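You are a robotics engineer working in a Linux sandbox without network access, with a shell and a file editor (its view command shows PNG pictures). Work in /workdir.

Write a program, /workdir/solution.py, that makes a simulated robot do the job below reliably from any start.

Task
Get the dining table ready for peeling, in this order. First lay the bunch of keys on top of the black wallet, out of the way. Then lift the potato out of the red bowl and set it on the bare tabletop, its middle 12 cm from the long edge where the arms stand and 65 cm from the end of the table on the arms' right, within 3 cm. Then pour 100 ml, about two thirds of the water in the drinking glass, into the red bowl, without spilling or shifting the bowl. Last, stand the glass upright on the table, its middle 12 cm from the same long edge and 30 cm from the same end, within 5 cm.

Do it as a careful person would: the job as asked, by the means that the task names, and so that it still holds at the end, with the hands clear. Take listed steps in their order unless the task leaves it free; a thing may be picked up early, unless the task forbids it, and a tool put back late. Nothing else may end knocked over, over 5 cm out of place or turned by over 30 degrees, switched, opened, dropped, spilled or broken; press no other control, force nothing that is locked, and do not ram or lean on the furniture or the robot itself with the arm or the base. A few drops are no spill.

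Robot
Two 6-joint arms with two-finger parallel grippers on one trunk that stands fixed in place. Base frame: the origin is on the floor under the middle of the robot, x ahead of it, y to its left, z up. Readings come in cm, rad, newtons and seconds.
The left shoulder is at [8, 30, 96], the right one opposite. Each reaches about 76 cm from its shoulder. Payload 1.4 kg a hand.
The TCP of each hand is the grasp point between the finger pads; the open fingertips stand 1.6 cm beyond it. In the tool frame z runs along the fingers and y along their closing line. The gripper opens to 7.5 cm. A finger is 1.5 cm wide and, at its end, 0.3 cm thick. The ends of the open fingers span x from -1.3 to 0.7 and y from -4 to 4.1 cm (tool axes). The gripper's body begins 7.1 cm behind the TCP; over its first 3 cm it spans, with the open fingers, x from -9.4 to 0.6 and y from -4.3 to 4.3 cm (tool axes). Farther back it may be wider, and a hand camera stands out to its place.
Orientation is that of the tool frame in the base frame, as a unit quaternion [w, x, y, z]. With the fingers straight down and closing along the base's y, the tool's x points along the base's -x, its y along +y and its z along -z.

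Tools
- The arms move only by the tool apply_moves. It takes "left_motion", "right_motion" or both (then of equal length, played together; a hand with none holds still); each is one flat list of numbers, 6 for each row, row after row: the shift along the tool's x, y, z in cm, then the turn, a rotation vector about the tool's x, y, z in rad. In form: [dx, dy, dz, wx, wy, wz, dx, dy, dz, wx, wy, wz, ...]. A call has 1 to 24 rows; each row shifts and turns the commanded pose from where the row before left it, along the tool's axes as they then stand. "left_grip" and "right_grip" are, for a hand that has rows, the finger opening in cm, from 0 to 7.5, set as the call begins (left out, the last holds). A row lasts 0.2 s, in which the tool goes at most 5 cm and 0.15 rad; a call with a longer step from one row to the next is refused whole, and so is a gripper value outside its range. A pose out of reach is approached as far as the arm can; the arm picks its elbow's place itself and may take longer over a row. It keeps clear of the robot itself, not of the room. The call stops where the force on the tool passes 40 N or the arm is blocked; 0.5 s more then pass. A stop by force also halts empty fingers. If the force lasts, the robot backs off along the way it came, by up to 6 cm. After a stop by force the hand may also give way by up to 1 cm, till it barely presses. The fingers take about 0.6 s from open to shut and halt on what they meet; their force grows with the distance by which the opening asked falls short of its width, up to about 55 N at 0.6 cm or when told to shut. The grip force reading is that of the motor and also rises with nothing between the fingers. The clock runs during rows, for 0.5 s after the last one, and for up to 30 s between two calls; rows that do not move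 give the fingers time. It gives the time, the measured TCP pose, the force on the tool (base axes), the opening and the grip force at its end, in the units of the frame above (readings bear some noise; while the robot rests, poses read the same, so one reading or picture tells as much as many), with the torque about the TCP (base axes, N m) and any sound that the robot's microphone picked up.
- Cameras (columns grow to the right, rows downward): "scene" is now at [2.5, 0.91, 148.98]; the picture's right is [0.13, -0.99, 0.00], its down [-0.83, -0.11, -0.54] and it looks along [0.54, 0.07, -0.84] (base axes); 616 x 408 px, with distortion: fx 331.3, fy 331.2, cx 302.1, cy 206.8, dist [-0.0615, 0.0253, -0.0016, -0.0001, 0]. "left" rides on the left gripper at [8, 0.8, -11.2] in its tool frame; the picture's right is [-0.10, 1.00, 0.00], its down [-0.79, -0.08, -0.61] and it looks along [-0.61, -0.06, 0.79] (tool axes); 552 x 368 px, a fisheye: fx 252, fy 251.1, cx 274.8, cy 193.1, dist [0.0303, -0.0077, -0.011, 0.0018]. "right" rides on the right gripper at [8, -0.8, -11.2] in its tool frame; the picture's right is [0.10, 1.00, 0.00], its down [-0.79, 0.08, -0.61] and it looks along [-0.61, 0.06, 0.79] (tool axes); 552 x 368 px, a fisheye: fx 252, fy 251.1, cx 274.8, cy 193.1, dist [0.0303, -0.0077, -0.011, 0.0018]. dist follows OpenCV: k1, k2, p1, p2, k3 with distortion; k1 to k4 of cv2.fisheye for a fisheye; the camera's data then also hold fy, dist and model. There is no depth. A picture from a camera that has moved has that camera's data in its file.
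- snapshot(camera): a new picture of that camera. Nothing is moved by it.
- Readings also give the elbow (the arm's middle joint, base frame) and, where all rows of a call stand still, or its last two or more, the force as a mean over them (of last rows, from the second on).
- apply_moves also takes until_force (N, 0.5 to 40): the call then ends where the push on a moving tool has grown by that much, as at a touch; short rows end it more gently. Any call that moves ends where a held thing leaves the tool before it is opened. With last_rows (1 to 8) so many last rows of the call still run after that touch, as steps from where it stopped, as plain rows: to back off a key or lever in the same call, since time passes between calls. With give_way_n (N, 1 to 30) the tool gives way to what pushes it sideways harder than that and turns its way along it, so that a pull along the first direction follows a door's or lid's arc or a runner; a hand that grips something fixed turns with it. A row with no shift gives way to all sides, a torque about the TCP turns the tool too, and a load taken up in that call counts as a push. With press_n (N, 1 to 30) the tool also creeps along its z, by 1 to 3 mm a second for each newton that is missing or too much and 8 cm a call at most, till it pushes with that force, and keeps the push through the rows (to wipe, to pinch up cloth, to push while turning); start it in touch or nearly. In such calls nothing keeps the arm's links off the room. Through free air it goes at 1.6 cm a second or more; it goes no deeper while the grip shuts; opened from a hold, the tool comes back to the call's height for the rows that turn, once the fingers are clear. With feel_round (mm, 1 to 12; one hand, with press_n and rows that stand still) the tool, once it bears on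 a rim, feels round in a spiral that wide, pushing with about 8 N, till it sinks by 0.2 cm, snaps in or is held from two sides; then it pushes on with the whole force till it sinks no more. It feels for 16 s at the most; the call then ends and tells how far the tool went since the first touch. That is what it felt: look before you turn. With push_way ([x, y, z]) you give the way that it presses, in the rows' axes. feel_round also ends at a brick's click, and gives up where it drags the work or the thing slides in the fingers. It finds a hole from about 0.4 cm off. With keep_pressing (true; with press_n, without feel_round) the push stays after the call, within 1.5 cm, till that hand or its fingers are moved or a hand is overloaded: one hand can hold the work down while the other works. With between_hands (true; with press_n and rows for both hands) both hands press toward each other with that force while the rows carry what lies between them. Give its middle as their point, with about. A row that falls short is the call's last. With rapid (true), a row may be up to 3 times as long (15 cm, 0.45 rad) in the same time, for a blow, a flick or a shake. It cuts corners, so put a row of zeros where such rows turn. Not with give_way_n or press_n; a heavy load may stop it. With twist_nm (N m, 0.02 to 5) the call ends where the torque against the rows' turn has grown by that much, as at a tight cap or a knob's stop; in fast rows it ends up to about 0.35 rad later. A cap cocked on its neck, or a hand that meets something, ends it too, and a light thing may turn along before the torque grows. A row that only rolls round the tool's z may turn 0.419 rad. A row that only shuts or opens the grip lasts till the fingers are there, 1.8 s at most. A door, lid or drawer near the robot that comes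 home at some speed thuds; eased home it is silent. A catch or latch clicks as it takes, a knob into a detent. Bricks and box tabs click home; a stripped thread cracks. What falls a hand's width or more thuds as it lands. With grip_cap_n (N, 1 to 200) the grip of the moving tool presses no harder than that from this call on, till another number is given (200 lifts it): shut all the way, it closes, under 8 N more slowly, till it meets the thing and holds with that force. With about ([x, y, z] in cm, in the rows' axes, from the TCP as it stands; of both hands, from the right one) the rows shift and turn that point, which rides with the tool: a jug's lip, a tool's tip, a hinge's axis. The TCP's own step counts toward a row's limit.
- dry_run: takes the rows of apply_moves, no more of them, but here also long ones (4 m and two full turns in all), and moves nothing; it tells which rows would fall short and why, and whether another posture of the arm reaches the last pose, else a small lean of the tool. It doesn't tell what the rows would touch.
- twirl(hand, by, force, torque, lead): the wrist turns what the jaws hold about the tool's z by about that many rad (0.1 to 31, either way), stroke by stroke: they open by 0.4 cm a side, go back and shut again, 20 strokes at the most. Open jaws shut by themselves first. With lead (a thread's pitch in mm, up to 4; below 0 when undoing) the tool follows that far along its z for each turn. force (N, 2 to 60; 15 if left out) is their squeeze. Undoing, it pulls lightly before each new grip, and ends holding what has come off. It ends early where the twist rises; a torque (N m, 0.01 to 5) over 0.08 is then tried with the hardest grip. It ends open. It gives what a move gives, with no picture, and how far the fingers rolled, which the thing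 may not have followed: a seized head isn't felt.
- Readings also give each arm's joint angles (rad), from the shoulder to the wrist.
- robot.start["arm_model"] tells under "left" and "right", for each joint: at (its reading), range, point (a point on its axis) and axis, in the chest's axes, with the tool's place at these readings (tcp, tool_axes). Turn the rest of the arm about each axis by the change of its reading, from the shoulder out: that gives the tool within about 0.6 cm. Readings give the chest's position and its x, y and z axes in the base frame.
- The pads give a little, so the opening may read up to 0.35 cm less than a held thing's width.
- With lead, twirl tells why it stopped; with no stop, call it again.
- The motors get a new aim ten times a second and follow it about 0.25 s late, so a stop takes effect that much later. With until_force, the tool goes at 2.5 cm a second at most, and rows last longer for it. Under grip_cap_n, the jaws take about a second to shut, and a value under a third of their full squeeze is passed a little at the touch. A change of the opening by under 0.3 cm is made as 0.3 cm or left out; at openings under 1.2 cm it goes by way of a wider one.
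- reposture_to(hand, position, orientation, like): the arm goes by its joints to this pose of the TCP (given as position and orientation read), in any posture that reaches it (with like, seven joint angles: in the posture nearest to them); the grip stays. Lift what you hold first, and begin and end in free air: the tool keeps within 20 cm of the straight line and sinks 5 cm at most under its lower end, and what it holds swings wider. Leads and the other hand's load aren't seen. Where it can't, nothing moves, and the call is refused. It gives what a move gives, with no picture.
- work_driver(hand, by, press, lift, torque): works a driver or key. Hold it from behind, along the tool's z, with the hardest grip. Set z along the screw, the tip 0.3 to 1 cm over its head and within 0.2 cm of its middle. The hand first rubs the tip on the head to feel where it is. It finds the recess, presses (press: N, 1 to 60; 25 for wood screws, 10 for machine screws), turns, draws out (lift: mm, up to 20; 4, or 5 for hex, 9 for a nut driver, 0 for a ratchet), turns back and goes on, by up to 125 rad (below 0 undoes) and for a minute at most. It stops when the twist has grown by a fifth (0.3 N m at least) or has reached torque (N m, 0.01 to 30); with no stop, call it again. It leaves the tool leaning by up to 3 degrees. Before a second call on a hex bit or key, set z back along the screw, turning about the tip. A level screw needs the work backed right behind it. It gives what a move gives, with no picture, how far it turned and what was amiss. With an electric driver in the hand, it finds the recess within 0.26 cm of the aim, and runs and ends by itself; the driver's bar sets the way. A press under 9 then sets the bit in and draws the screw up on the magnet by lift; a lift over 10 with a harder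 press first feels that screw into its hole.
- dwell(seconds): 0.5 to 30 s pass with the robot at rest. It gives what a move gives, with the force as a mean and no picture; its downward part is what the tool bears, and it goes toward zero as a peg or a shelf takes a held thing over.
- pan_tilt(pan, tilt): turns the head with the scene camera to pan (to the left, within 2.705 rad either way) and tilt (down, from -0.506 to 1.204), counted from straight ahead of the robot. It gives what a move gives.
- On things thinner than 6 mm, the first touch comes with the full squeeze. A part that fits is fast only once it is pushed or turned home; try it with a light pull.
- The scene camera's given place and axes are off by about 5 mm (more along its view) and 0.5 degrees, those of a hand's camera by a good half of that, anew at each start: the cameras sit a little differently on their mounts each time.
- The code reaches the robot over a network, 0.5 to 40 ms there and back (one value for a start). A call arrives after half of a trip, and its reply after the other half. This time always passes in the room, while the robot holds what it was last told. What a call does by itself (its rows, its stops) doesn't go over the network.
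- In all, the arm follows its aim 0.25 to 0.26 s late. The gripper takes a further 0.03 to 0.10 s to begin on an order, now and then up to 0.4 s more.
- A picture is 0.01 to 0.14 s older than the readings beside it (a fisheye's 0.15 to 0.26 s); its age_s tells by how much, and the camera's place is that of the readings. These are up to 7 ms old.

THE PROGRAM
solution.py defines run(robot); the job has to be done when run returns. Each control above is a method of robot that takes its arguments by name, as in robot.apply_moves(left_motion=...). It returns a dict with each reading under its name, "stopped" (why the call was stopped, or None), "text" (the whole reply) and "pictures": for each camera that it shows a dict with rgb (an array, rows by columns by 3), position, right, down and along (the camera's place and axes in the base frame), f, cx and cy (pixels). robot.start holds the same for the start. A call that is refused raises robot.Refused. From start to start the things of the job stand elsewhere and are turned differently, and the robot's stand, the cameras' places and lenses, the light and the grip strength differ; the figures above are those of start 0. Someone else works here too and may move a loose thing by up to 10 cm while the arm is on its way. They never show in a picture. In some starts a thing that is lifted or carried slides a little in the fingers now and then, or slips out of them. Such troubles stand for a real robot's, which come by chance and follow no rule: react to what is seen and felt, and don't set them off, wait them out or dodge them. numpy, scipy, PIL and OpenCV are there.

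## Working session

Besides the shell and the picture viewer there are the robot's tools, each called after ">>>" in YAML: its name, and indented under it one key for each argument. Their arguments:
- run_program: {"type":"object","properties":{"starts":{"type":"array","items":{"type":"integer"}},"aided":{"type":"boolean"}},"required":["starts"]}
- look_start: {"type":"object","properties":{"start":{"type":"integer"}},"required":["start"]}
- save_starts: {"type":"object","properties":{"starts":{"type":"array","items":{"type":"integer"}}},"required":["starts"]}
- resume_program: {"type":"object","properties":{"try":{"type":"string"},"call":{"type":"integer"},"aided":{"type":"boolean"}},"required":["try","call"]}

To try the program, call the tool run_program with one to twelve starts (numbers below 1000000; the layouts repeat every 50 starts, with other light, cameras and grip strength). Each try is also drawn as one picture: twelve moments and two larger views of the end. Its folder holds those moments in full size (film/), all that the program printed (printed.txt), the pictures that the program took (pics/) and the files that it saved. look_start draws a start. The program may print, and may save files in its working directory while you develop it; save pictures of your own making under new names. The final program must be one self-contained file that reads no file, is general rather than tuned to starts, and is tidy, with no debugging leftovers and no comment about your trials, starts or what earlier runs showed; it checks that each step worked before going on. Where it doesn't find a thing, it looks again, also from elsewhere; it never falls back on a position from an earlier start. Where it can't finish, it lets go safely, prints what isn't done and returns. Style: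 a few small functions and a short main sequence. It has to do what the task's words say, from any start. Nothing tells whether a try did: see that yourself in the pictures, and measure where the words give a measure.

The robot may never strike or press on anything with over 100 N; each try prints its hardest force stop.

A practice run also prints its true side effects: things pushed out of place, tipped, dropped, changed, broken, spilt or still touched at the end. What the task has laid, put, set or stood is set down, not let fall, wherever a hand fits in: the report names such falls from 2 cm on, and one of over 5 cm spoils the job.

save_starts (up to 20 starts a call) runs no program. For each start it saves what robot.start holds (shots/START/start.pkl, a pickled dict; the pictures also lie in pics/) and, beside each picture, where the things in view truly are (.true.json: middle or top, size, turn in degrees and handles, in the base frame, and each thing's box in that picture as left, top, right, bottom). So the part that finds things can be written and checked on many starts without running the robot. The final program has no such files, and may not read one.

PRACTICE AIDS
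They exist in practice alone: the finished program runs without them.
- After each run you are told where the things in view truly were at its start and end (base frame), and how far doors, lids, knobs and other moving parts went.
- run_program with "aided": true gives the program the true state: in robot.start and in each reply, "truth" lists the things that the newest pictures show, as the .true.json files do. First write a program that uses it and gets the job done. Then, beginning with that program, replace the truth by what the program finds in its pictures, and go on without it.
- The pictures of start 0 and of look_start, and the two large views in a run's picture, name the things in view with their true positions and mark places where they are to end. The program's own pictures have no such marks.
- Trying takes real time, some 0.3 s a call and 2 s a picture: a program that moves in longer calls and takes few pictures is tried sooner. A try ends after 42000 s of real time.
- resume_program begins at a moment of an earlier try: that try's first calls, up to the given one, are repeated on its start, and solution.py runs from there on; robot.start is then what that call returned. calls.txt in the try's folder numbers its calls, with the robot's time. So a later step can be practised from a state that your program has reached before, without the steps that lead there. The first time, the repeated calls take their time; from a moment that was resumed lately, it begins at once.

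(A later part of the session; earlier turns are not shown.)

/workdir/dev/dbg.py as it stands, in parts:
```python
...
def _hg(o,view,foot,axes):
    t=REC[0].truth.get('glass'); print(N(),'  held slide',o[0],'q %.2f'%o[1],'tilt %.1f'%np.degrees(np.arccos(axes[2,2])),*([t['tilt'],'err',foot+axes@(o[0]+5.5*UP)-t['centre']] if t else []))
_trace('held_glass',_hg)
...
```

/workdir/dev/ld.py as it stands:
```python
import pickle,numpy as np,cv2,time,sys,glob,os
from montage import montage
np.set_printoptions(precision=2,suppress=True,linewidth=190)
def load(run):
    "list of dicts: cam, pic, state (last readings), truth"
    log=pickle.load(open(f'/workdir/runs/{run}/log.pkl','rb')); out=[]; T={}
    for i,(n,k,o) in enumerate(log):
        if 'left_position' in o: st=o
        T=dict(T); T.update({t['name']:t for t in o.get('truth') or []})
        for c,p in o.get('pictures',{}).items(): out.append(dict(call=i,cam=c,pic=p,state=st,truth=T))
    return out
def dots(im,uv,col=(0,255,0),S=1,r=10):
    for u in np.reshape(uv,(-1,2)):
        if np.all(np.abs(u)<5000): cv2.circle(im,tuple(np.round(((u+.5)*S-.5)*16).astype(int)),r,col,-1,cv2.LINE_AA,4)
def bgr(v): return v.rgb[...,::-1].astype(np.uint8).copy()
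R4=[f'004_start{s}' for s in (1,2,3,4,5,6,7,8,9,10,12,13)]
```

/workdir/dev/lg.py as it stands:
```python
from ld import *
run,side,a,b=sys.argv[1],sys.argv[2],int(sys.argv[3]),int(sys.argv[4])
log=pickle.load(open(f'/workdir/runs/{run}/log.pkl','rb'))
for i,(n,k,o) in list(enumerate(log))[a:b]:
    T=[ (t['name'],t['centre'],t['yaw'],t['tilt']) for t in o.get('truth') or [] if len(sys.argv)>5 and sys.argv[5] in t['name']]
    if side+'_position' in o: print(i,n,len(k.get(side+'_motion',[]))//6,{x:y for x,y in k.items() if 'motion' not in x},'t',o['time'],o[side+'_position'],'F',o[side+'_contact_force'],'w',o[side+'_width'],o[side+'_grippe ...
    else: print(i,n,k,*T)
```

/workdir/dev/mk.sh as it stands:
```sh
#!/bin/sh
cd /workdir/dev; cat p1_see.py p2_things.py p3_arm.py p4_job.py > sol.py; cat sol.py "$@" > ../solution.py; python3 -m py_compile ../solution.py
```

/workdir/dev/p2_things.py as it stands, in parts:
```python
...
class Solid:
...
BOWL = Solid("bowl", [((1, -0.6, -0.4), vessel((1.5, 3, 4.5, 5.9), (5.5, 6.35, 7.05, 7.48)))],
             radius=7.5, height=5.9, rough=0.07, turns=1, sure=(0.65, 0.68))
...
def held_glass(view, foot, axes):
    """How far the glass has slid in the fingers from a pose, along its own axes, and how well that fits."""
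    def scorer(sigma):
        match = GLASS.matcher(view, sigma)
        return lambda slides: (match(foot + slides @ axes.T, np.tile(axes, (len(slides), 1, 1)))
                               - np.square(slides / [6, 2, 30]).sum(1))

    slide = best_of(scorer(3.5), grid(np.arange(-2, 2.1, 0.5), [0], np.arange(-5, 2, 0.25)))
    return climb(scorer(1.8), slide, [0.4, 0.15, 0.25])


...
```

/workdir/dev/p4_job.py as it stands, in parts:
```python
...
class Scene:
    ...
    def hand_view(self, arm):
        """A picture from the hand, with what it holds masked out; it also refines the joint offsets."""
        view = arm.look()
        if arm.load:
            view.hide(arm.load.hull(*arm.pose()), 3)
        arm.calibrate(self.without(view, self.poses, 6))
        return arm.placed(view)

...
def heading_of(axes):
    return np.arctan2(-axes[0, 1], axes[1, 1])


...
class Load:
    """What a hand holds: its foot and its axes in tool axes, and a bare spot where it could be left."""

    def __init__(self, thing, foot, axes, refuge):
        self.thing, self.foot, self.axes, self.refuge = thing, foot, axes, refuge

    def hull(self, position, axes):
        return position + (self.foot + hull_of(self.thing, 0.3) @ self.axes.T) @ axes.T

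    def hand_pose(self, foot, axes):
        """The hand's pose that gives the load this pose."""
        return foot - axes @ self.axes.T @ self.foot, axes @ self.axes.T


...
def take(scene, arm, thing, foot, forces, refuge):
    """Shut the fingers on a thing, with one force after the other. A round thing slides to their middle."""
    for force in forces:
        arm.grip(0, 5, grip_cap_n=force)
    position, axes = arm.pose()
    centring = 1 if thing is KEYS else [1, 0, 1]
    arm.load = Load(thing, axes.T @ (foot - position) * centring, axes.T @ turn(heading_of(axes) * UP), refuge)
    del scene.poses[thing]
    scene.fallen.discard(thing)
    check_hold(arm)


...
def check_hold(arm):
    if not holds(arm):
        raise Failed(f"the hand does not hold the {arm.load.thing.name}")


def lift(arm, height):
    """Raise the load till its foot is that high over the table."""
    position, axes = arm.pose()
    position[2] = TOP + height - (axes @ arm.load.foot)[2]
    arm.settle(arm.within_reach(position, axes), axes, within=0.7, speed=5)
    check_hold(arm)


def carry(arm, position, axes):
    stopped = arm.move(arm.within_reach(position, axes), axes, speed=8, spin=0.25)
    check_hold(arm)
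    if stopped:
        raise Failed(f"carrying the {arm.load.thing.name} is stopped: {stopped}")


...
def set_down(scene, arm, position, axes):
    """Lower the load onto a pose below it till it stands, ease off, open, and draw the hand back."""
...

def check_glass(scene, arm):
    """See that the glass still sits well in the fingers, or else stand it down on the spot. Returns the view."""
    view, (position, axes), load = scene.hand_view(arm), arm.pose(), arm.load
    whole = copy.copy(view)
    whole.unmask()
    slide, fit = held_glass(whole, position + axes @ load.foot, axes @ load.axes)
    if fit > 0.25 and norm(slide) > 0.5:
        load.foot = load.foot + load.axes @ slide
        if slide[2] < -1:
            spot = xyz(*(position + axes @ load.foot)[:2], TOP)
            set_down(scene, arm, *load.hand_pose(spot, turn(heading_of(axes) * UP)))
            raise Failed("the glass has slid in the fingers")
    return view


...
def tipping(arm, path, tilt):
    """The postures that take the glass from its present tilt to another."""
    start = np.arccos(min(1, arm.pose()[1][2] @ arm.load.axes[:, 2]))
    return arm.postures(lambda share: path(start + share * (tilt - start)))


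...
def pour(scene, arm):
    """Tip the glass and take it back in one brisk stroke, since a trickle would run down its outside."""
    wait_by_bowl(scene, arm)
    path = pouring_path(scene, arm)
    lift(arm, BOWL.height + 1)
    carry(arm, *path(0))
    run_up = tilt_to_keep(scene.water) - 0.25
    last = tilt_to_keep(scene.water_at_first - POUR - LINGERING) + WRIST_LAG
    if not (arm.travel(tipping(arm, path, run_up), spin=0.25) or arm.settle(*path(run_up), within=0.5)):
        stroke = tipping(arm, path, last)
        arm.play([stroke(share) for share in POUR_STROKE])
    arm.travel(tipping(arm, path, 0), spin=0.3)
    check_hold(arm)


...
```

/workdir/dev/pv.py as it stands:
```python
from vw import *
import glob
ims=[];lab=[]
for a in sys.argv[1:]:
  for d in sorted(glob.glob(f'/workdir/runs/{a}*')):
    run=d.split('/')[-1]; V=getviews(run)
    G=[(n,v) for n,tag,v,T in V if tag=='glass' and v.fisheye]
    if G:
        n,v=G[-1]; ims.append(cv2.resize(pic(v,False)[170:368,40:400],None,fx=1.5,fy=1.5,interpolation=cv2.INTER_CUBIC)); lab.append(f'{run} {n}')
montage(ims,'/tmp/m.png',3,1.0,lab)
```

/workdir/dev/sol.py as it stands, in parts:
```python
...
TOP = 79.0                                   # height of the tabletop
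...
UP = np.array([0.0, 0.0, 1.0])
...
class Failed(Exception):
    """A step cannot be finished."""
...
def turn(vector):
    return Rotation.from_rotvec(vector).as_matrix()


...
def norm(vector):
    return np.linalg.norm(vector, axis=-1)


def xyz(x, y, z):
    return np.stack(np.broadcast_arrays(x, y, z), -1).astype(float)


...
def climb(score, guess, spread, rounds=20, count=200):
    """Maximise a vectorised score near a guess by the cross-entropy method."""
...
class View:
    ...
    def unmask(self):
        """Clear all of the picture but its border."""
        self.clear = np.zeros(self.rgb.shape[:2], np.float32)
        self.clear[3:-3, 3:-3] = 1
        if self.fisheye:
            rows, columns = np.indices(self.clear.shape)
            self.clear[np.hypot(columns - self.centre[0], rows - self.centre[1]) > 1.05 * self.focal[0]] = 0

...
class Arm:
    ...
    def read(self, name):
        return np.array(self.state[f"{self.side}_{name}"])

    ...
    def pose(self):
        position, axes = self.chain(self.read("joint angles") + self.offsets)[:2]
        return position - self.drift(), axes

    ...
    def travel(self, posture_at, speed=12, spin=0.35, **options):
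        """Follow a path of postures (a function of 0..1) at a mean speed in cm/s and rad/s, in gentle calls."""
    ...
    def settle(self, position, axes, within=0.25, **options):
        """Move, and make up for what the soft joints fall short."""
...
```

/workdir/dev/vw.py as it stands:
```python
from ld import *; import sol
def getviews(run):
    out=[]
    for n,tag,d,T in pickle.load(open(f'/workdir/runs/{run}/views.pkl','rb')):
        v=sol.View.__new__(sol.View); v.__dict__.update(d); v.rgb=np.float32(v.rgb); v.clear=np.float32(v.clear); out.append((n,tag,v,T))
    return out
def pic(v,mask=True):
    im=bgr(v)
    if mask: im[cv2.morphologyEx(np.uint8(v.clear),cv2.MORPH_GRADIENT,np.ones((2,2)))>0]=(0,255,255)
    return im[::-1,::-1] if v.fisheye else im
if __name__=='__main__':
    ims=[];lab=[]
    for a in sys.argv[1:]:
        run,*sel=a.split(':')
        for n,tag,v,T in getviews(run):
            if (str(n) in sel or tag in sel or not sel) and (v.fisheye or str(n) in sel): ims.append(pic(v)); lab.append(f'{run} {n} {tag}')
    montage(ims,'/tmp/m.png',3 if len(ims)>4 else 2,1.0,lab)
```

```bash
cd /workdir/dev; python3 lg.py 052_start267 right 154 168 glass | cut -c1-230; echo; python3 lg.py 052_start267 right 205 218 glass | cut -c1-230; echo;  python3 lg.py 052_start266 right 160 172 glass | cut -c1-230; python3 pv.py 052_start258 052_start263 052_start265 052_start266 052_start267 052_start268 052_start300
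```

```text
154 dwell 0 {'seconds': 0.5} t 274.6 [57.93, -33.14, 84.94] F [4.6, -1.1, -5.8] w 5.85 30.0  ('glass', [57.6, -33.3, 85.4], 71.0, 1)
155 snapshot {'camera': 'right'} ('glass', [57.6, -33.3, 85.4], 71.0, 1)
156 apply_moves 6 {} t 277.1 [57.47, -33.04, 90.46] F [0.1, 0.0, -6.0] w 6.26 34.0  ('glass', [57.4, -33.1, 85.9], 71.0, 8)
157 apply_moves 10 {} t 279.7 [59.92, -28.46, 91.6] F [-5.8, 0.9, -3.0] w 6.26 33.5  ('glass', [60.0, -28.3, 87.0], 96.0, 9)
158 apply_moves 13 {} t 282.8 [59.47, -27.62, 92.11] F [-7.3, -1.3, -4.2] w 6.26 33.7  ('glass', [59.0, -30.2, 88.4], 101.0, 30)
159 apply_moves 2 {} t 283.7 [59.77, -27.8, 91.75] F [-3.9, -0.1, -1.6] w 6.26 33.7  ('glass', [59.2, -30.4, 88.1], 100.0, 30)
160 apply_moves 24 {} t 289.1 [60.57, -27.03, 91.84] F [9.0, 2.4, -3.7] w 6.26 30.1  ('glass', [60.1, -30.3, 88.9], 104.0, 45)
161 apply_moves 16 {} t 292.8 [59.61, -28.71, 90.68] F [-1.3, 0.0, -1.1] w 6.26 30.2  ('glass', [59.9, -28.3, 86.1], 96.0, 11)
162 apply_moves 2 {} t 293.8 [59.35, -28.59, 91.0] F [4.8, -1.2, -6.0] w 6.26 29.6  ('glass', [59.5, -28.2, 86.3], 96.0, 10)
163 apply_moves 2 {} t 294.7 [59.56, -28.72, 91.79] F [4.0, -0.4, -5.7] w 6.26 29.6  ('glass', [59.8, -28.3, 87.1], 96.0, 11)
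164 apply_moves 12 {} t 297.6 [58.87, -34.23, 91.48] F [0.0, -0.4, -4.3] w 6.26 29.5  ('glass', [59.1, -34.2, 87.0], 64.0, 12)
165 apply_moves 4 {'right_grip': 6.96} t 299.6 [59.45, -34.24, 92.65] F [0.9, -0.1, -3.5] w 6.95 0.1  ('glass', [60.3, -33.9, 84.5], 61.0, 0)
166 apply_moves 5 {'grip_cap_n': 35, 'right_grip': 0.0} t 302.9 [59.83, -34.31, 93.7] F [1.1, -0.6, -2.5] w 0.0 38.8  ('glass', [60.3, -33.9, 84.5], 61.0, 0)
167 dwell 0 {'seconds': 0.5} t 303.9 [59.84, -34.31, 93.71] F [0.3, -0.7, -1.7] w 0.0 38.4  ('glass', [60.3, -33.9, 84.5], 61.0, 0)

205 dwell 0 {'seconds': 0.5} t 359.3 [57.7, -33.12, 85.47] F [4.1, 0.0, -4.6] w 5.95 32.1  ('glass', [57.3, -32.9, 86.0], 66.0, 1)
206 snapshot {'camera': 'right'} ('glass', [57.3, -32.9, 86.0], 66.0, 1)
207 apply_moves 6 {} t 361.3 [57.22, -33.13, 90.73] F [-4.1, 1.4, -5.8] w 5.95 32.0  ('glass', [56.8, -33.0, 91.3], 66.0, 1)
208 apply_moves 10 {} t 363.8 [59.61, -28.11, 91.66] F [-5.0, 0.3, -2.7] w 5.95 31.6  ('glass', [59.4, -28.2, 92.1], 91.0, 1)
209 apply_moves 18 {} t 368.0 [59.62, -26.87, 91.98] F [-6.3, -0.4, -3.8] w 5.95 31.4  ('glass', [59.4, -26.7, 92.5], 98.0, 47)
210 apply_moves 2 {} t 368.9 [59.61, -27.18, 91.63] F [-7.1, -1.4, -3.3] w 5.95 32.0  ('glass', [59.4, -27.0, 92.2], 98.0, 48)
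211 apply_moves 24 {} t 374.2 [60.09, -26.61, 91.22] F [6.8, 1.8, -1.8] w 5.93 31.2  ('glass', [59.8, -26.1, 91.8], 104.0, 60)
212 apply_moves 18 {} t 378.4 [59.42, -28.11, 91.01] F [1.1, -0.1, -0.2] w 5.93 31.6  ('glass', [59.2, -27.9, 91.5], 91.0, 1)
213 apply_moves 2 {} t 379.4 [59.12, -28.09, 91.08] F [3.9, -1.4, -6.0] w 5.93 31.9  ('glass', [58.9, -28.0, 91.5], 91.0, 2)
214 apply_moves 2 {} t 380.3 [59.43, -28.09, 92.07] F [3.9, -0.6, -4.9] w 5.93 31.6  ('glass', [59.2, -28.1, 92.5], 91.0, 1)
215 apply_moves 12 {} t 383.2 [58.98, -34.41, 91.47] F [5.8, -0.1, -3.0] w 5.93 32.0  ('glass', [58.5, -34.4, 92.1], 58.0, 1)
216 dwell 0 {'seconds': 0.5} t 384.2 [58.98, -34.41, 91.47] F [5.0, -0.8, -3.4] w 5.93 31.4  ('glass', [58.5, -34.4, 92.1], 58.0, 1)
217 snapshot {'camera': 'right'} ('glass', [58.5, -34.4, 92.1], 58.0, 1)

160 dwell 0 {'seconds': 0.5} t 253.3 [58.16, -33.13, 85.15] F [2.3, 0.6, -5.4] w 6.18 33.1  ('glass', [57.9, -33.3, 86.3], 39.0, 2)
161 snapshot {'camera': 'right'} ('glass', [57.9, -33.3, 86.3], 39.0, 2)
162 apply_moves 6 {} t 255.3 [57.66, -33.13, 90.15] F [-0.7, 0.3, -7.9] w 6.18 32.9  ('glass', [57.4, -33.3, 91.3], 39.0, 2)
163 apply_moves 10 {} t 257.9 [60.62, -27.86, 90.99] F [-10.0, 0.7, -3.8] w 6.18 33.4  ('glass', [60.2, -28.2, 92.2], 64.0, 3)
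164 apply_moves 14 {} t 261.2 [60.0, -27.54, 91.93] F [-7.6, -0.7, -3.3] w 6.18 33.3  ('glass', [59.9, -27.5, 92.7], 63.0, 36)
165 apply_moves 2 {} t 262.2 [60.15, -27.66, 91.61] F [-7.2, -0.9, -4.3] w 6.18 33.4  ('glass', [60.0, -27.5, 92.3], 63.0, 36)
166 apply_moves 24 {} t 267.5 [61.06, -26.55, 92.1] F [4.5, 2.1, -3.1] w 6.14 32.9  ('glass', [61.0, -26.2, 92.5], 57.0, 52)
167 apply_moves 16 {} t 271.3 [60.42, -27.88, 90.16] F [-0.8, 0.7, -0.3] w 6.14 32.3  ('glass', [60.0, -28.0, 91.4], 64.0, 2)
168 apply_moves 2 {} t 272.3 [60.14, -27.97, 90.7] F [-0.2, 0.2, -4.6] w 6.14 32.7  ('glass', [59.7, -28.1, 91.9], 65.0, 1)
169 apply_moves 12 {} t 275.2 [59.51, -34.2, 91.26] F [4.1, -0.6, -4.3] w 6.14 32.4  ('glass', [59.3, -34.6, 92.4], 31.0, 2)
170 dwell 0 {'seconds': 0.5} t 276.2 [59.51, -34.19, 91.26] F [4.6, -1.6, -3.8] w 6.14 32.3  ('glass', [59.3, -34.6, 92.4], 31.0, 2)
171 snapshot {'camera': 'right'} ('glass', [59.2, -34.6, 92.4], 31.0, 2)
```

View /tmp/m.png

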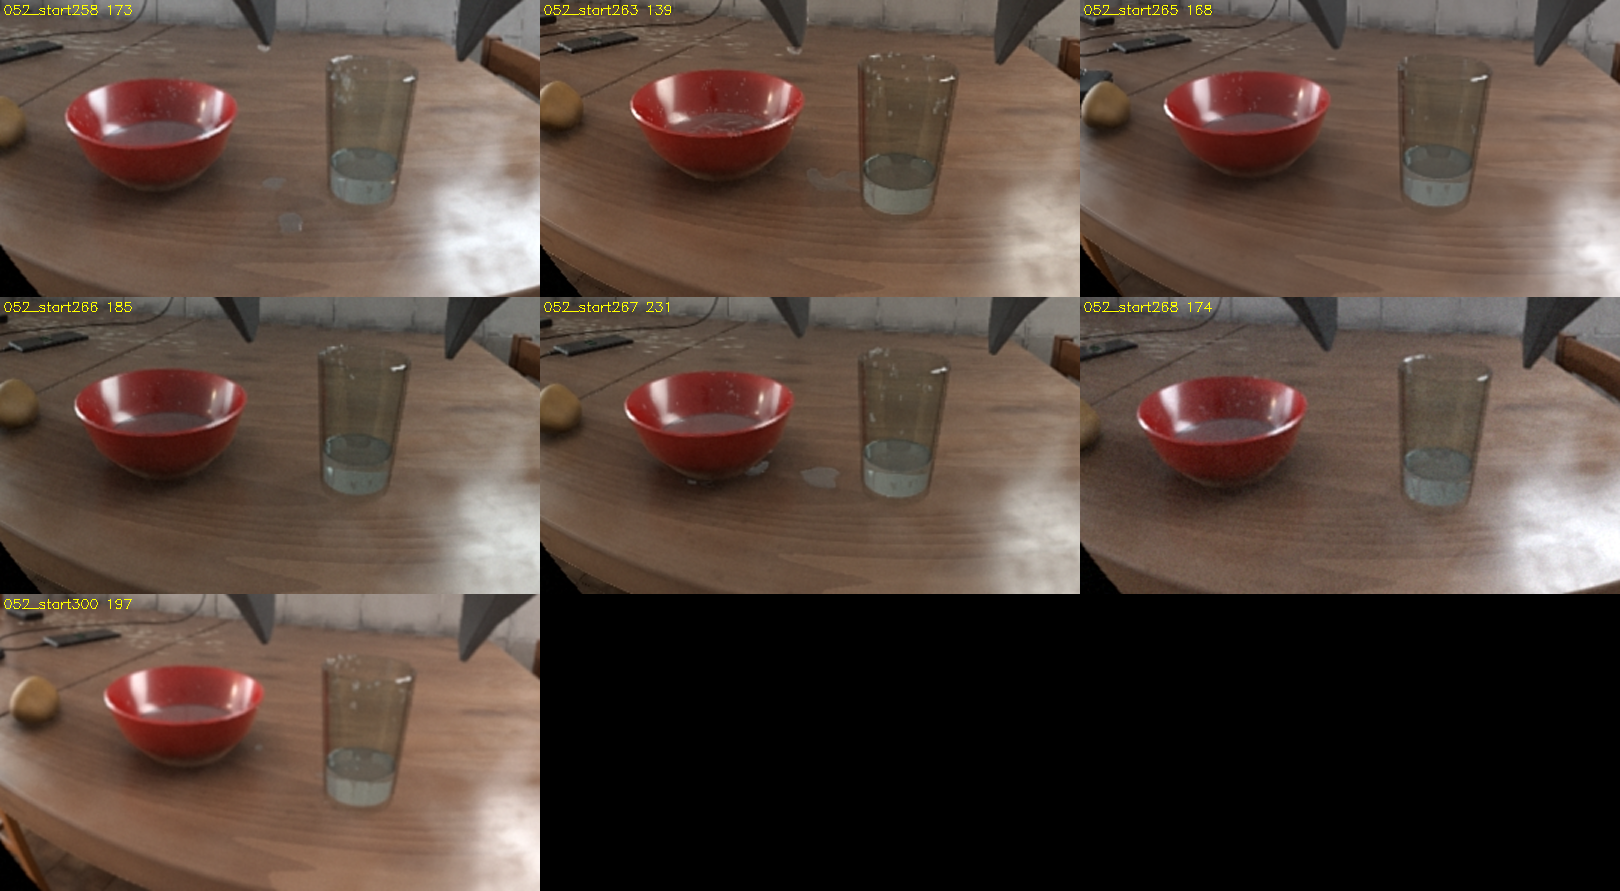

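```bash
cd /workdir/dev; cat > /tmp/q.py <<'E'
import pickle,glob,numpy as np
from scipy.spatial.transform import Rotation as R
np.set_printoptions(precision=2,suppress=True,linewidth=200)
rise=[]; T=0; nholds=0
for f in sorted(glob.glob('/workdir/runs/0[2-5]*/log.pkl')):
    log=pickle.load(open(f,'rb')); prev=None; w0=None
    for i,(n,k,o) in enumerate(log):
        if 'right_width' not in o: continue
        g=[t for t in o.get('truth') or [] if t['name']=='glass']
        w=o['right_width']; 
        if 'right_grip' in k: prev=None; w0=None
        if not g: continue
        q=o['right_orientation']; A=R.from_quat([*q[1:],q[0]]).as_matrix(); rel=A.T@(np.array(g[0]['centre'])-o['right_position'])
        if prev is None:
            if k.get('grip_cap_n',0)>=30 and 5<w<7 and np.linalg.norm(rel)<5: prev=(rel,w,o); wmin=w; nholds+=1
            continue
        d=np.linalg.norm(rel-prev[0]); T+=o['time']-prev[2]['time']
        if d>0.9 or w-wmin>0.06:
            print(f.split('/')[-2],i,n,len(k.get('right_motion',[]))//6,'slide %.1f'%d,rel-prev[0],'w %.2f -> %.2f (min %.2f)'%(prev[1],w,wmin),'F %.0f -> %.0f'%(prev[2]['right_gripper_force'],o['right_gripper_force']),'dz %.1f'%(o['right_position'][2]-prev[2]['right_position'][2]),'tilt',g[0]['tilt'],'z',g[0]['centre'][2],(o.get('stopped') or '')[-75:-45])
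            wmin=w
        wmin=min(w,wmin); prev=(rel,w,o)
        if w<4: prev=None
print(nholds,T)
E
python3 /tmp/q.py
```

```text
022_start12 108 apply_moves 9 slide 4.9 [ 4.76  0.23 -1.  ] w 6.48 -> 6.48 (min 6.48) F 32 -> 32 dz 2.9 tilt 4 z 84.7 
022_start12 109 dwell 0 slide 4.8 [-4.5  -0.14  1.65] w 6.48 -> 6.48 (min 6.48) F 32 -> 32 dz -2.7 tilt 4 z 85.8 
022_start12 111 apply_moves 6 slide 1.0 [-1.    0.14  0.25] w 6.48 -> 6.48 (min 6.48) F 32 -> 33 dz 0.5 tilt 3 z 87.1 
022_start12 117 apply_moves 6 slide 2.0 [-1.87  0.24 -0.55] w 6.48 -> 6.48 (min 6.48) F 33 -> 33 dz 1.7 tilt 7 z 90.1 
022_start12 118 dwell 0 slide 2.0 [ 2.04 -0.07  0.13] w 6.48 -> 6.48 (min 6.48) F 33 -> 33 dz 0.3 tilt 5 z 88.5 
022_start13 110 apply_moves 23 slide 1.5 [-1.47  0.44 -0.13] w 6.24 -> 6.24 (min 6.24) F 31 -> 31 dz -1.8 tilt 1 z 91.1 
022_start7 146 apply_moves 14 slide 1.4 [ 1.02 -0.8   0.45] w 5.86 -> 5.86 (min 5.86) F 33 -> 33 dz 1.6 tilt 36 z 92.9 
022_start7 148 apply_moves 16 slide 1.5 [1.42 0.31 0.24] w 5.86 -> 5.86 (min 5.86) F 33 -> 33 dz -0.0 tilt 75 z 91.8 
022_start7 150 apply_moves 23 slide 2.5 [-2.33  0.56 -0.7 ] w 5.86 -> 5.86 (min 5.86) F 33 -> 33 dz -2.0 tilt 1 z 91.3 
030_start12 109 apply_moves 14 slide 1.0 [ 0.61 -0.82 -0.08] w 6.36 -> 6.36 (min 6.36) F 31 -> 32 dz 1.3 tilt 35 z 93.1 
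030_start12 111 apply_moves 17 slide 1.4 [ 1.36 -0.14 -0.14] w 6.36 -> 6.36 (min 6.36) F 31 -> 31 dz -0.5 tilt 75 z 92.0 
030_start12 113 apply_moves 23 slide 2.4 [-2.05  1.23  0.25] w 6.36 -> 6.36 (min 6.36) F 31 -> 31 dz -1.3 tilt 2 z 91.2 
030_start16 122 apply_moves 23 slide 1.5 [-1.16  0.02 -0.91] w 5.81 -> 5.79 (min 5.81) F 30 -> 29 dz -2.6 tilt 1 z 91.0 
030_start19 110 apply_moves 23 slide 1.4 [ 0.6  -0.74 -0.97] w 6.32 -> 6.32 (min 6.32) F 32 -> 32 dz -1.2 tilt 1 z 91.0 
031_start51 110 apply_moves 17 slide 1.0 [0.78 0.33 0.57] w 5.81 -> 5.81 (min 5.81) F 32 -> 30 dz 0.5 tilt 76 z 92.0 
031_start51 112 apply_moves 23 slide 1.7 [-1.39  0.2  -0.9 ] w 5.81 -> 5.81 (min 5.81) F 30 -> 30 dz -2.6 tilt 3 z 91.1 
031_start52 109 apply_moves 23 slide 1.1 [-0.91  0.07 -0.58] w 5.77 -> 5.77 (min 5.77) F 32 -> 32 dz -1.7 tilt 2 z 91.1 
031_start53 128 apply_moves 13 slide 1.1 [-0.45  0.87  0.43] w 6.00 -> 6.00 (min 6.00) F 32 -> 32 dz 1.2 tilt 36 z 92.8 
031_start53 130 apply_moves 16 slide 1.2 [-1.05  0.19  0.54] w 6.00 -> 6.00 (min 6.00) F 32 -> 31 dz -0.8 tilt 74 z 91.8 
031_start53 132 apply_moves 22 slide 1.9 [ 1.41 -1.   -0.88] w 6.00 -> 6.00 (min 6.00) F 32 -> 32 dz -0.9 tilt 1 z 91.0 
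031_start55 111 apply_moves 23 slide 0.9 [ 0.55 -0.5  -0.57] w 6.08 -> 6.08 (min 6.08) F 31 -> 31 dz -1.2 tilt 0 z 91.0 
031_start57 109 apply_moves 14 slide 1.2 [ 0.94 -0.65  0.39] w 5.83 -> 5.83 (min 5.83) F 30 -> 29 dz 1.8 tilt 36 z 92.9 
031_start57 111 apply_moves 17 slide 1.5 [1.42 0.33 0.29] w 5.83 -> 5.81 (min 5.83) F 30 -> 34 dz 0.3 tilt 75 z 92.0 
031_start57 113 apply_moves 23 slide 2.5 [-2.36  0.43 -0.61] w 5.81 -> 5.81 (min 5.81) F 33 -> 33 dz -2.2 tilt 2 z 91.1 
031_start66 109 apply_moves 23 slide 1.4 [-1.02  0.06 -0.89] w 5.84 -> 5.84 (min 5.84) F 32 -> 32 dz -2.3 tilt 3 z 91.0 
036_start60 182 apply_moves 24 slide 0.9 [-0.88  0.16 -0.17] w 5.85 -> 5.76 (min 5.85) F 29 -> 30 dz 0.5 tilt 54 z 92.8 
036_start62 212 apply_moves 13 slide 1.1 [ 0.67 -0.93 -0.04] w 6.32 -> 6.32 (min 6.32) F 31 -> 32 dz 1.6 tilt 36 z 92.9 
036_start62 215 apply_moves 16 slide 1.4 [-0.92  0.98  0.26] w 6.32 -> 6.32 (min 6.32) F 31 -> 31 dz -1.9 tilt 1 z 91.2 
036_start63 170 apply_moves 3 slide 1.4 [1.34 0.03 0.29] w 5.90 -> 5.98 (min 5.90) F 32 -> 31 dz 1.1 tilt 0 z 84.5 
036_start63 185 apply_moves 16 slide 0.9 [-0.79  0.47  0.04] w 5.95 -> 5.95 (min 5.95) F 30 -> 30 dz -1.2 tilt 2 z 91.4 
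037_start62 158 apply_moves 14 slide 1.1 [ 0.63 -0.87 -0.03] w 6.32 -> 6.32 (min 6.32) F 33 -> 33 dz 1.5 tilt 38 z 93.1 
037_start62 161 apply_moves 17 slide 1.6 [-1.03  1.14  0.26] w 6.26 -> 6.26 (min 6.26) F 29 -> 29 dz -1.4 tilt 2 z 91.7 
037_start63 140 apply_moves 17 slide 0.9 [-0.84  0.43 -0.03] w 6.22 -> 6.22 (min 6.22) F 32 -> 32 dz -2.2 tilt 3 z 91.3 
039_start101 108 apply_moves 17 slide 1.1 [-0.9   0.32 -0.52] w 5.85 -> 5.85 (min 5.85) F 30 -> 30 dz -2.4 tilt 1 z 91.4 
039_start103 110 apply_moves 13 slide 1.1 [-0.46  0.93  0.47] w 6.05 -> 6.05 (min 6.05) F 32 -> 31 dz 1.7 tilt 36 z 93.0 
039_start103 113 apply_moves 16 slide 1.6 [ 0.97 -1.12 -0.62] w 6.03 -> 6.03 (min 6.03) F 32 -> 31 dz -1.5 tilt 1 z 91.2 
039_start107 99 apply_moves 11 slide 11.8 [ 8.38 -4.11  7.22] w 5.82 -> 0.80 (min 5.82) F 31 -> 0 dz 3.1 tilt 0 z 84.5 ): the held thing left the too
039_start107 129 apply_moves 14 slide 1.3 [ 1.01 -0.73  0.35] w 5.89 -> 5.89 (min 5.89) F 32 -> 32 dz 2.0 tilt 40 z 92.9 
039_start107 132 apply_moves 17 slide 1.5 [-1.32  0.69 -0.33] w 5.88 -> 5.88 (min 5.88) F 32 -> 31 dz -2.4 tilt 2 z 91.2 
039_start69 109 apply_moves 16 slide 1.1 [ 0.36 -0.84 -0.68] w 6.12 -> 6.12 (min 6.12) F 33 -> 33 dz -1.9 tilt 2 z 91.2 
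040_start107 98 apply_moves 2 slide 2.3 [2.18 0.   0.84] w 5.82 -> 6.06 (min 5.82) F 33 -> 32 dz 0.9 tilt 0 z 84.5 
040_start107 114 apply_moves 14 slide 1.1 [ 0.87 -0.55  0.36] w 6.05 -> 6.05 (min 6.05) F 33 -> 33 dz 1.6 tilt 37 z 93.0 
040_start107 117 apply_moves 17 slide 1.4 [-1.3   0.47 -0.28] w 6.04 -> 6.04 (min 6.04) F 32 -> 33 dz -1.3 tilt 1 z 91.3 
040_start112 114 apply_moves 14 slide 1.1 [ 0.62 -0.86 -0.05] w 6.30 -> 6.30 (min 6.30) F 30 -> 30 dz 1.3 tilt 38 z 93.1 
040_start112 117 apply_moves 17 slide 1.5 [-0.9   1.21  0.2 ] w 6.30 -> 6.30 (min 6.30) F 29 -> 30 dz -1.4 tilt 1 z 91.8 
040_start113 115 apply_moves 16 slide 0.9 [-0.75  0.57 -0.02] w 6.20 -> 6.20 (min 6.20) F 30 -> 30 dz -2.1 tilt 1 z 91.5 
040_start119 114 apply_moves 16 slide 1.0 [ 0.35 -0.76 -0.59] w 6.10 -> 6.10 (min 6.10) F 33 -> 33 dz -1.7 tilt 2 z 91.4 
044_start201 133 apply_moves 14 slide 0.9 [ 0.71 -0.28  0.49] w 5.84 -> 5.84 (min 5.84) F 28 -> 28 dz 2.0 tilt 37 z 92.9 
044_start201 136 apply_moves 17 slide 1.0 [-0.74  0.38 -0.51] w 5.81 -> 5.81 (min 5.81) F 28 -> 28 dz -2.4 tilt 1 z 91.3 
044_start203 112 apply_moves 13 slide 1.2 [-0.55  0.92  0.46] w 5.82 -> 5.82 (min 5.82) F 32 -> 32 dz 1.7 tilt 35 z 93.1 
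044_start203 115 apply_moves 16 slide 1.4 [ 0.87 -1.03 -0.51] w 5.82 -> 5.82 (min 5.82) F 32 -> 32 dz -1.8 tilt 1 z 91.2 
044_start207 132 apply_moves 12 slide 2.6 [2.4  0.28 0.93] w 5.85 -> 6.16 (min 5.85) F 32 -> 31 dz 0.6 tilt 5 z 84.7 
044_start207 184 apply_moves 14 slide 1.2 [ 1.   -0.67  0.32] w 5.83 -> 5.83 (min 5.83) F 32 -> 32 dz 2.0 tilt 36 z 92.8 
044_start207 187 apply_moves 17 slide 1.6 [-1.34  0.75 -0.39] w 5.83 -> 5.83 (min 5.83) F 30 -> 30 dz -2.6 tilt 1 z 91.2 
045_start212 192 apply_moves 14 slide 1.2 [ 0.65 -0.97 -0.09] w 6.38 -> 6.38 (min 6.38) F 31 -> 31 dz 1.5 tilt 37 z 93.2 
045_start212 195 apply_moves 17 slide 1.5 [-1.05  1.12  0.18] w 6.38 -> 6.38 (min 6.38) F 31 -> 31 dz -1.9 tilt 1 z 91.6 
045_start214 175 apply_moves 7 slide 4.0 [3.44 0.13 1.96] w 6.26 -> 6.50 (min 6.26) F 31 -> 31 dz 1.9 tilt 2 z 84.6 
046_start216 147 apply_moves 3 slide 2.7 [2.53 0.3  0.97] w 5.82 -> 6.08 (min 5.82) F 33 -> 35 dz 2.6 tilt 0 z 84.6 
046_start216 155 apply_moves 9 slide 7.9 [6.16 2.03 4.49] w 6.08 -> 3.22 (min 6.08) F 36 -> 0 dz 3.0 tilt 87 z 82.1 ): the held thing left the too
046_start219 150 apply_moves 16 slide 1.0 [ 0.34 -0.78 -0.56] w 6.14 -> 6.14 (min 6.14) F 31 -> 32 dz -1.9 tilt 2 z 91.3 
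046_start251 150 apply_moves 17 slide 1.1 [-0.92  0.44 -0.42] w 6.51 -> 6.51 (min 6.51) F 29 -> 29 dz -1.7 tilt 0 z 91.2 
046_start253 136 apply_moves 13 slide 1.1 [-0.43  0.93  0.43] w 5.83 -> 5.83 (min 5.83) F 31 -> 32 dz 1.4 tilt 36 z 92.8 
046_start253 139 apply_moves 16 slide 1.5 [ 0.86 -1.1  -0.61] w 5.83 -> 5.83 (min 5.83) F 31 -> 31 dz -1.9 tilt 1 z 91.1 
047_start107 114 apply_moves 13 slide 1.2 [ 0.89 -0.63  0.4 ] w 5.83 -> 5.83 (min 5.83) F 32 -> 33 dz 1.8 tilt 35 z 93.0 
047_start107 117 apply_moves 17 slide 1.5 [-1.29  0.62 -0.36] w 5.83 -> 5.83 (min 5.83) F 33 -> 32 dz -2.4 tilt 1 z 91.4 
047_start207 112 apply_moves 14 slide 1.4 [ 1.02 -0.83  0.37] w 5.85 -> 5.85 (min 5.85) F 32 -> 30 dz 1.8 tilt 36 z 93.0 
047_start207 115 apply_moves 17 slide 2.1 [-1.97  0.62 -0.41] w 5.83 -> 5.76 (min 5.83) F 29 -> 31 dz -1.9 tilt 3 z 92.2 
047_start216 116 apply_moves 16 slide 1.3 [-1.12  0.11 -0.57] w 5.82 -> 5.74 (min 5.82) F 32 -> 32 dz -2.5 tilt 2 z 91.7 
047_start257 111 apply_moves 14 slide 1.2 [ 0.93 -0.61  0.37] w 5.88 -> 5.88 (min 5.88) F 33 -> 33 dz 1.7 tilt 35 z 92.9 
047_start257 114 apply_moves 17 slide 1.6 [-1.33  0.76 -0.42] w 5.84 -> 5.84 (min 5.84) F 32 -> 32 dz -2.6 tilt 1 z 91.2 
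048_start207 112 apply_moves 14 slide 1.2 [ 1.03 -0.42  0.55] w 5.85 -> 5.85 (min 5.85) F 32 -> 31 dz 2.1 tilt 35 z 93.0 
048_start207 115 apply_moves 17 slide 2.1 [-1.88  0.35 -0.84] w 5.83 -> 5.76 (min 5.83) F 29 -> 32 dz -2.7 tilt 2 z 91.8 
050_start207 112 apply_moves 14 slide 1.2 [ 0.96 -0.66  0.28] w 5.85 -> 5.85 (min 5.85) F 32 -> 31 dz 2.0 tilt 35 z 93.0 
050_start207 115 apply_moves 17 slide 1.5 [-1.33  0.72 -0.33] w 5.85 -> 5.85 (min 5.85) F 31 -> 31 dz -2.4 tilt 1 z 91.5 
052_start207 160 apply_moves 14 slide 1.3 [ 0.86 -0.85  0.36] w 5.85 -> 5.85 (min 5.85) F 31 -> 31 dz 1.0 tilt 35 z 92.6 
052_start207 163 apply_moves 17 slide 1.5 [-1.32  0.63 -0.27] w 5.85 -> 5.83 (min 5.85) F 31 -> 29 dz -2.1 tilt 6 z 91.4 
052_start262 114 apply_moves 14 slide 1.2 [ 0.42 -1.13 -0.29] w 6.38 -> 6.38 (min 6.38) F 32 -> 31 dz 0.2 tilt 36 z 92.6 
052_start262 117 apply_moves 16 slide 1.3 [-0.56  1.07  0.57] w 6.38 -> 6.38 (min 6.38) F 31 -> 31 dz -1.2 tilt 2 z 91.9 
052_start262 118 apply_moves 12 slide 1.1 [-0.19 -0.89 -0.6 ] w 6.38 -> 6.38 (min 6.38) F 31 -> 31 dz -0.5 tilt 1 z 91.8 
052_start267 156 apply_moves 6 slide 5.0 [ 4.29 -0.19  2.61] w 5.85 -> 6.26 (min 5.83) F 30 -> 34 dz 5.5 tilt 8 z 85.9 
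052_start269 115 apply_moves 16 slide 1.0 [ 0.23 -0.73 -0.66] w 6.26 -> 6.26 (min 6.26) F 32 -> 32 dz -1.4 tilt 1 z 91.5 
133 4805.2999999999965
```

```bash
cd /workdir/dev; python3 - <<'E'
def sub(f,a,b):
    s=open(f).read(); assert s.count(a)==1,(f,a); open(f,'w').write(s.replace(a,b))
sub('p4_job.py','''    """What a hand holds: its foot and its axes in tool axes, and a bare spot where it could be left."""

    def __init__(self, thing, foot, axes, refuge):
        self.thing, self.foot, self.axes, self.refuge = thing, foot, axes, refuge
''','''    """What a hand holds: its foot and axes in tool axes, its width, and a bare spot where it could be left."""

    def __init__(self, thing, foot, axes, width, refuge):
        self.thing, self.foot, self.axes, self.width, self.refuge = thing, foot, axes, width, refuge
''')
sub('p4_job.py','''    arm.load = Load(thing, axes.T @ (foot - position) * centring, axes.T @ turn(heading_of(axes) * UP), refuge)
''','''    arm.load = Load(thing, axes.T @ (foot - position) * centring, axes.T @ turn(heading_of(axes) * UP),
                    arm.read("width"), refuge)
''')
sub('p4_job.py','''def check_glass(scene, arm):
    """See that the glass still sits well in the fingers, or else stand it down on the spot. Returns the view."""
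    view, (position, axes), load = scene.hand_view(arm), arm.pose(), arm.load
    whole = copy.copy(view)
    whole.unmask()
    slide, fit = held_glass(whole, position + axes @ load.foot, axes @ load.axes)
    if fit > 0.25 and norm(slide) > 0.5:
        load.foot = load.foot + load.axes @ slide
        if slide[2] < -1:
            spot = xyz(*(position + axes @ load.foot)[:2], TOP)
            set_down(scene, arm, *load.hand_pose(spot, turn(heading_of(axes) * UP)))
            raise Failed("the glass has slid in the fingers")
    return view
''','''def glass_has_slid(arm):
    """The glass widens toward its rim, so it pushes the fingers apart as it slides down."""
    return arm.read("width") > arm.load.width + 0.12


def check_glass(scene, arm):
    """See that the glass still sits well in the fingers, or else stand it down on the spot. Returns the view."""
    view, (position, axes), load = scene.hand_view(arm), arm.pose(), arm.load
    check_hold(arm)
    whole = copy.copy(view)
    whole.unmask()
    slide = held_glass(whole, position + axes @ load.foot, axes @ load.axes)
    if norm(slide) > 0.5:
        load.foot = load.foot + load.axes @ slide
    if slide[2] < -1 or glass_has_slid(arm):
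        spot = xyz(*(position + axes @ load.foot)[:2], TOP)
        set_down(scene, arm, *load.hand_pose(spot, turn(heading_of(axes) * UP)))
        raise Failed("the glass has slid in the fingers")
    return view
''')
sub('p4_job.py','''    lift(arm, BOWL.height + 1)
    carry(arm, *path(0))
''','''    lift(arm, BOWL.height + 1)
    check_glass(scene, arm)
    carry(arm, *path(0))
''')
sub('p4_job.py','''    if not (arm.travel(tipping(arm, path, run_up), spin=0.25) or arm.settle(*path(run_up), within=0.5)):
        stroke''','''    stopped = arm.travel(tipping(arm, path, run_up), spin=0.25) or arm.settle(*path(run_up), within=0.5)
    if not (stopped or glass_has_slid(arm)):
        stroke''')
sub('p2_things.py','''along its own axes, and how well that fits."""''','''along its own axes."""''')
sub('p2_things.py','''    return climb(scorer(1.8), slide, [0.4, 0.15, 0.25])
''','''    return climb(scorer(1.8), slide, [0.4, 0.15, 0.25])[0]
''')
sub('p2_things.py','np.arange(-5, 2, 0.25)','np.arange(-6, 2, 0.25)')
sub('dbg.py',"""'  held slide',o[0],'q %.2f'%o[1],""","""'  held slide',o,""")
sub('dbg.py',"(o[0]+5.5*UP)","(o+5.5*UP)")
E
grep -n "Load(" *.py | grep -v "^sol\|^p4"; ./mk.sh dbg.py; sed -n '/^def pour(/,/^def water_is/p' p4_job.py
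```

```text
def pour(scene, arm):
    """Tip the glass and take it back in one brisk stroke, since a trickle would run down its outside."""
    wait_by_bowl(scene, arm)
    path = pouring_path(scene, arm)
    lift(arm, BOWL.height + 1)
    check_glass(scene, arm)
    carry(arm, *path(0))
    run_up = tilt_to_keep(scene.water) - 0.25
    last = tilt_to_keep(scene.water_at_first - POUR - LINGERING) + WRIST_LAG
    stopped = arm.travel(tipping(arm, path, run_up), spin=0.25) or arm.settle(*path(run_up), within=0.5)
    if not (stopped or glass_has_slid(arm)):
        stroke = tipping(arm, path, last)
        arm.play([stroke(share) for share in POUR_STROKE])
    arm.travel(tipping(arm, path, 0), spin=0.3)
    check_hold(arm)


def pour_and_stand(scene):
    """Gauge the water, pour what is still due, stand the glass in its place and gauge it again."""
    arm = scene.right
    scene.wake(arm)
    gauge_water(scene, arm)
    if water_is_poured(scene) and glass_is_stood(scene):
        return
    pick_glass(scene, arm)
    if not water_is_poured(scene):
        pour(scene, arm)
    put(scene, arm, scene.goal(*GLASS_GOAL), 3)
    gauge_water(scene, arm)


def water_is_poured(scene):
```

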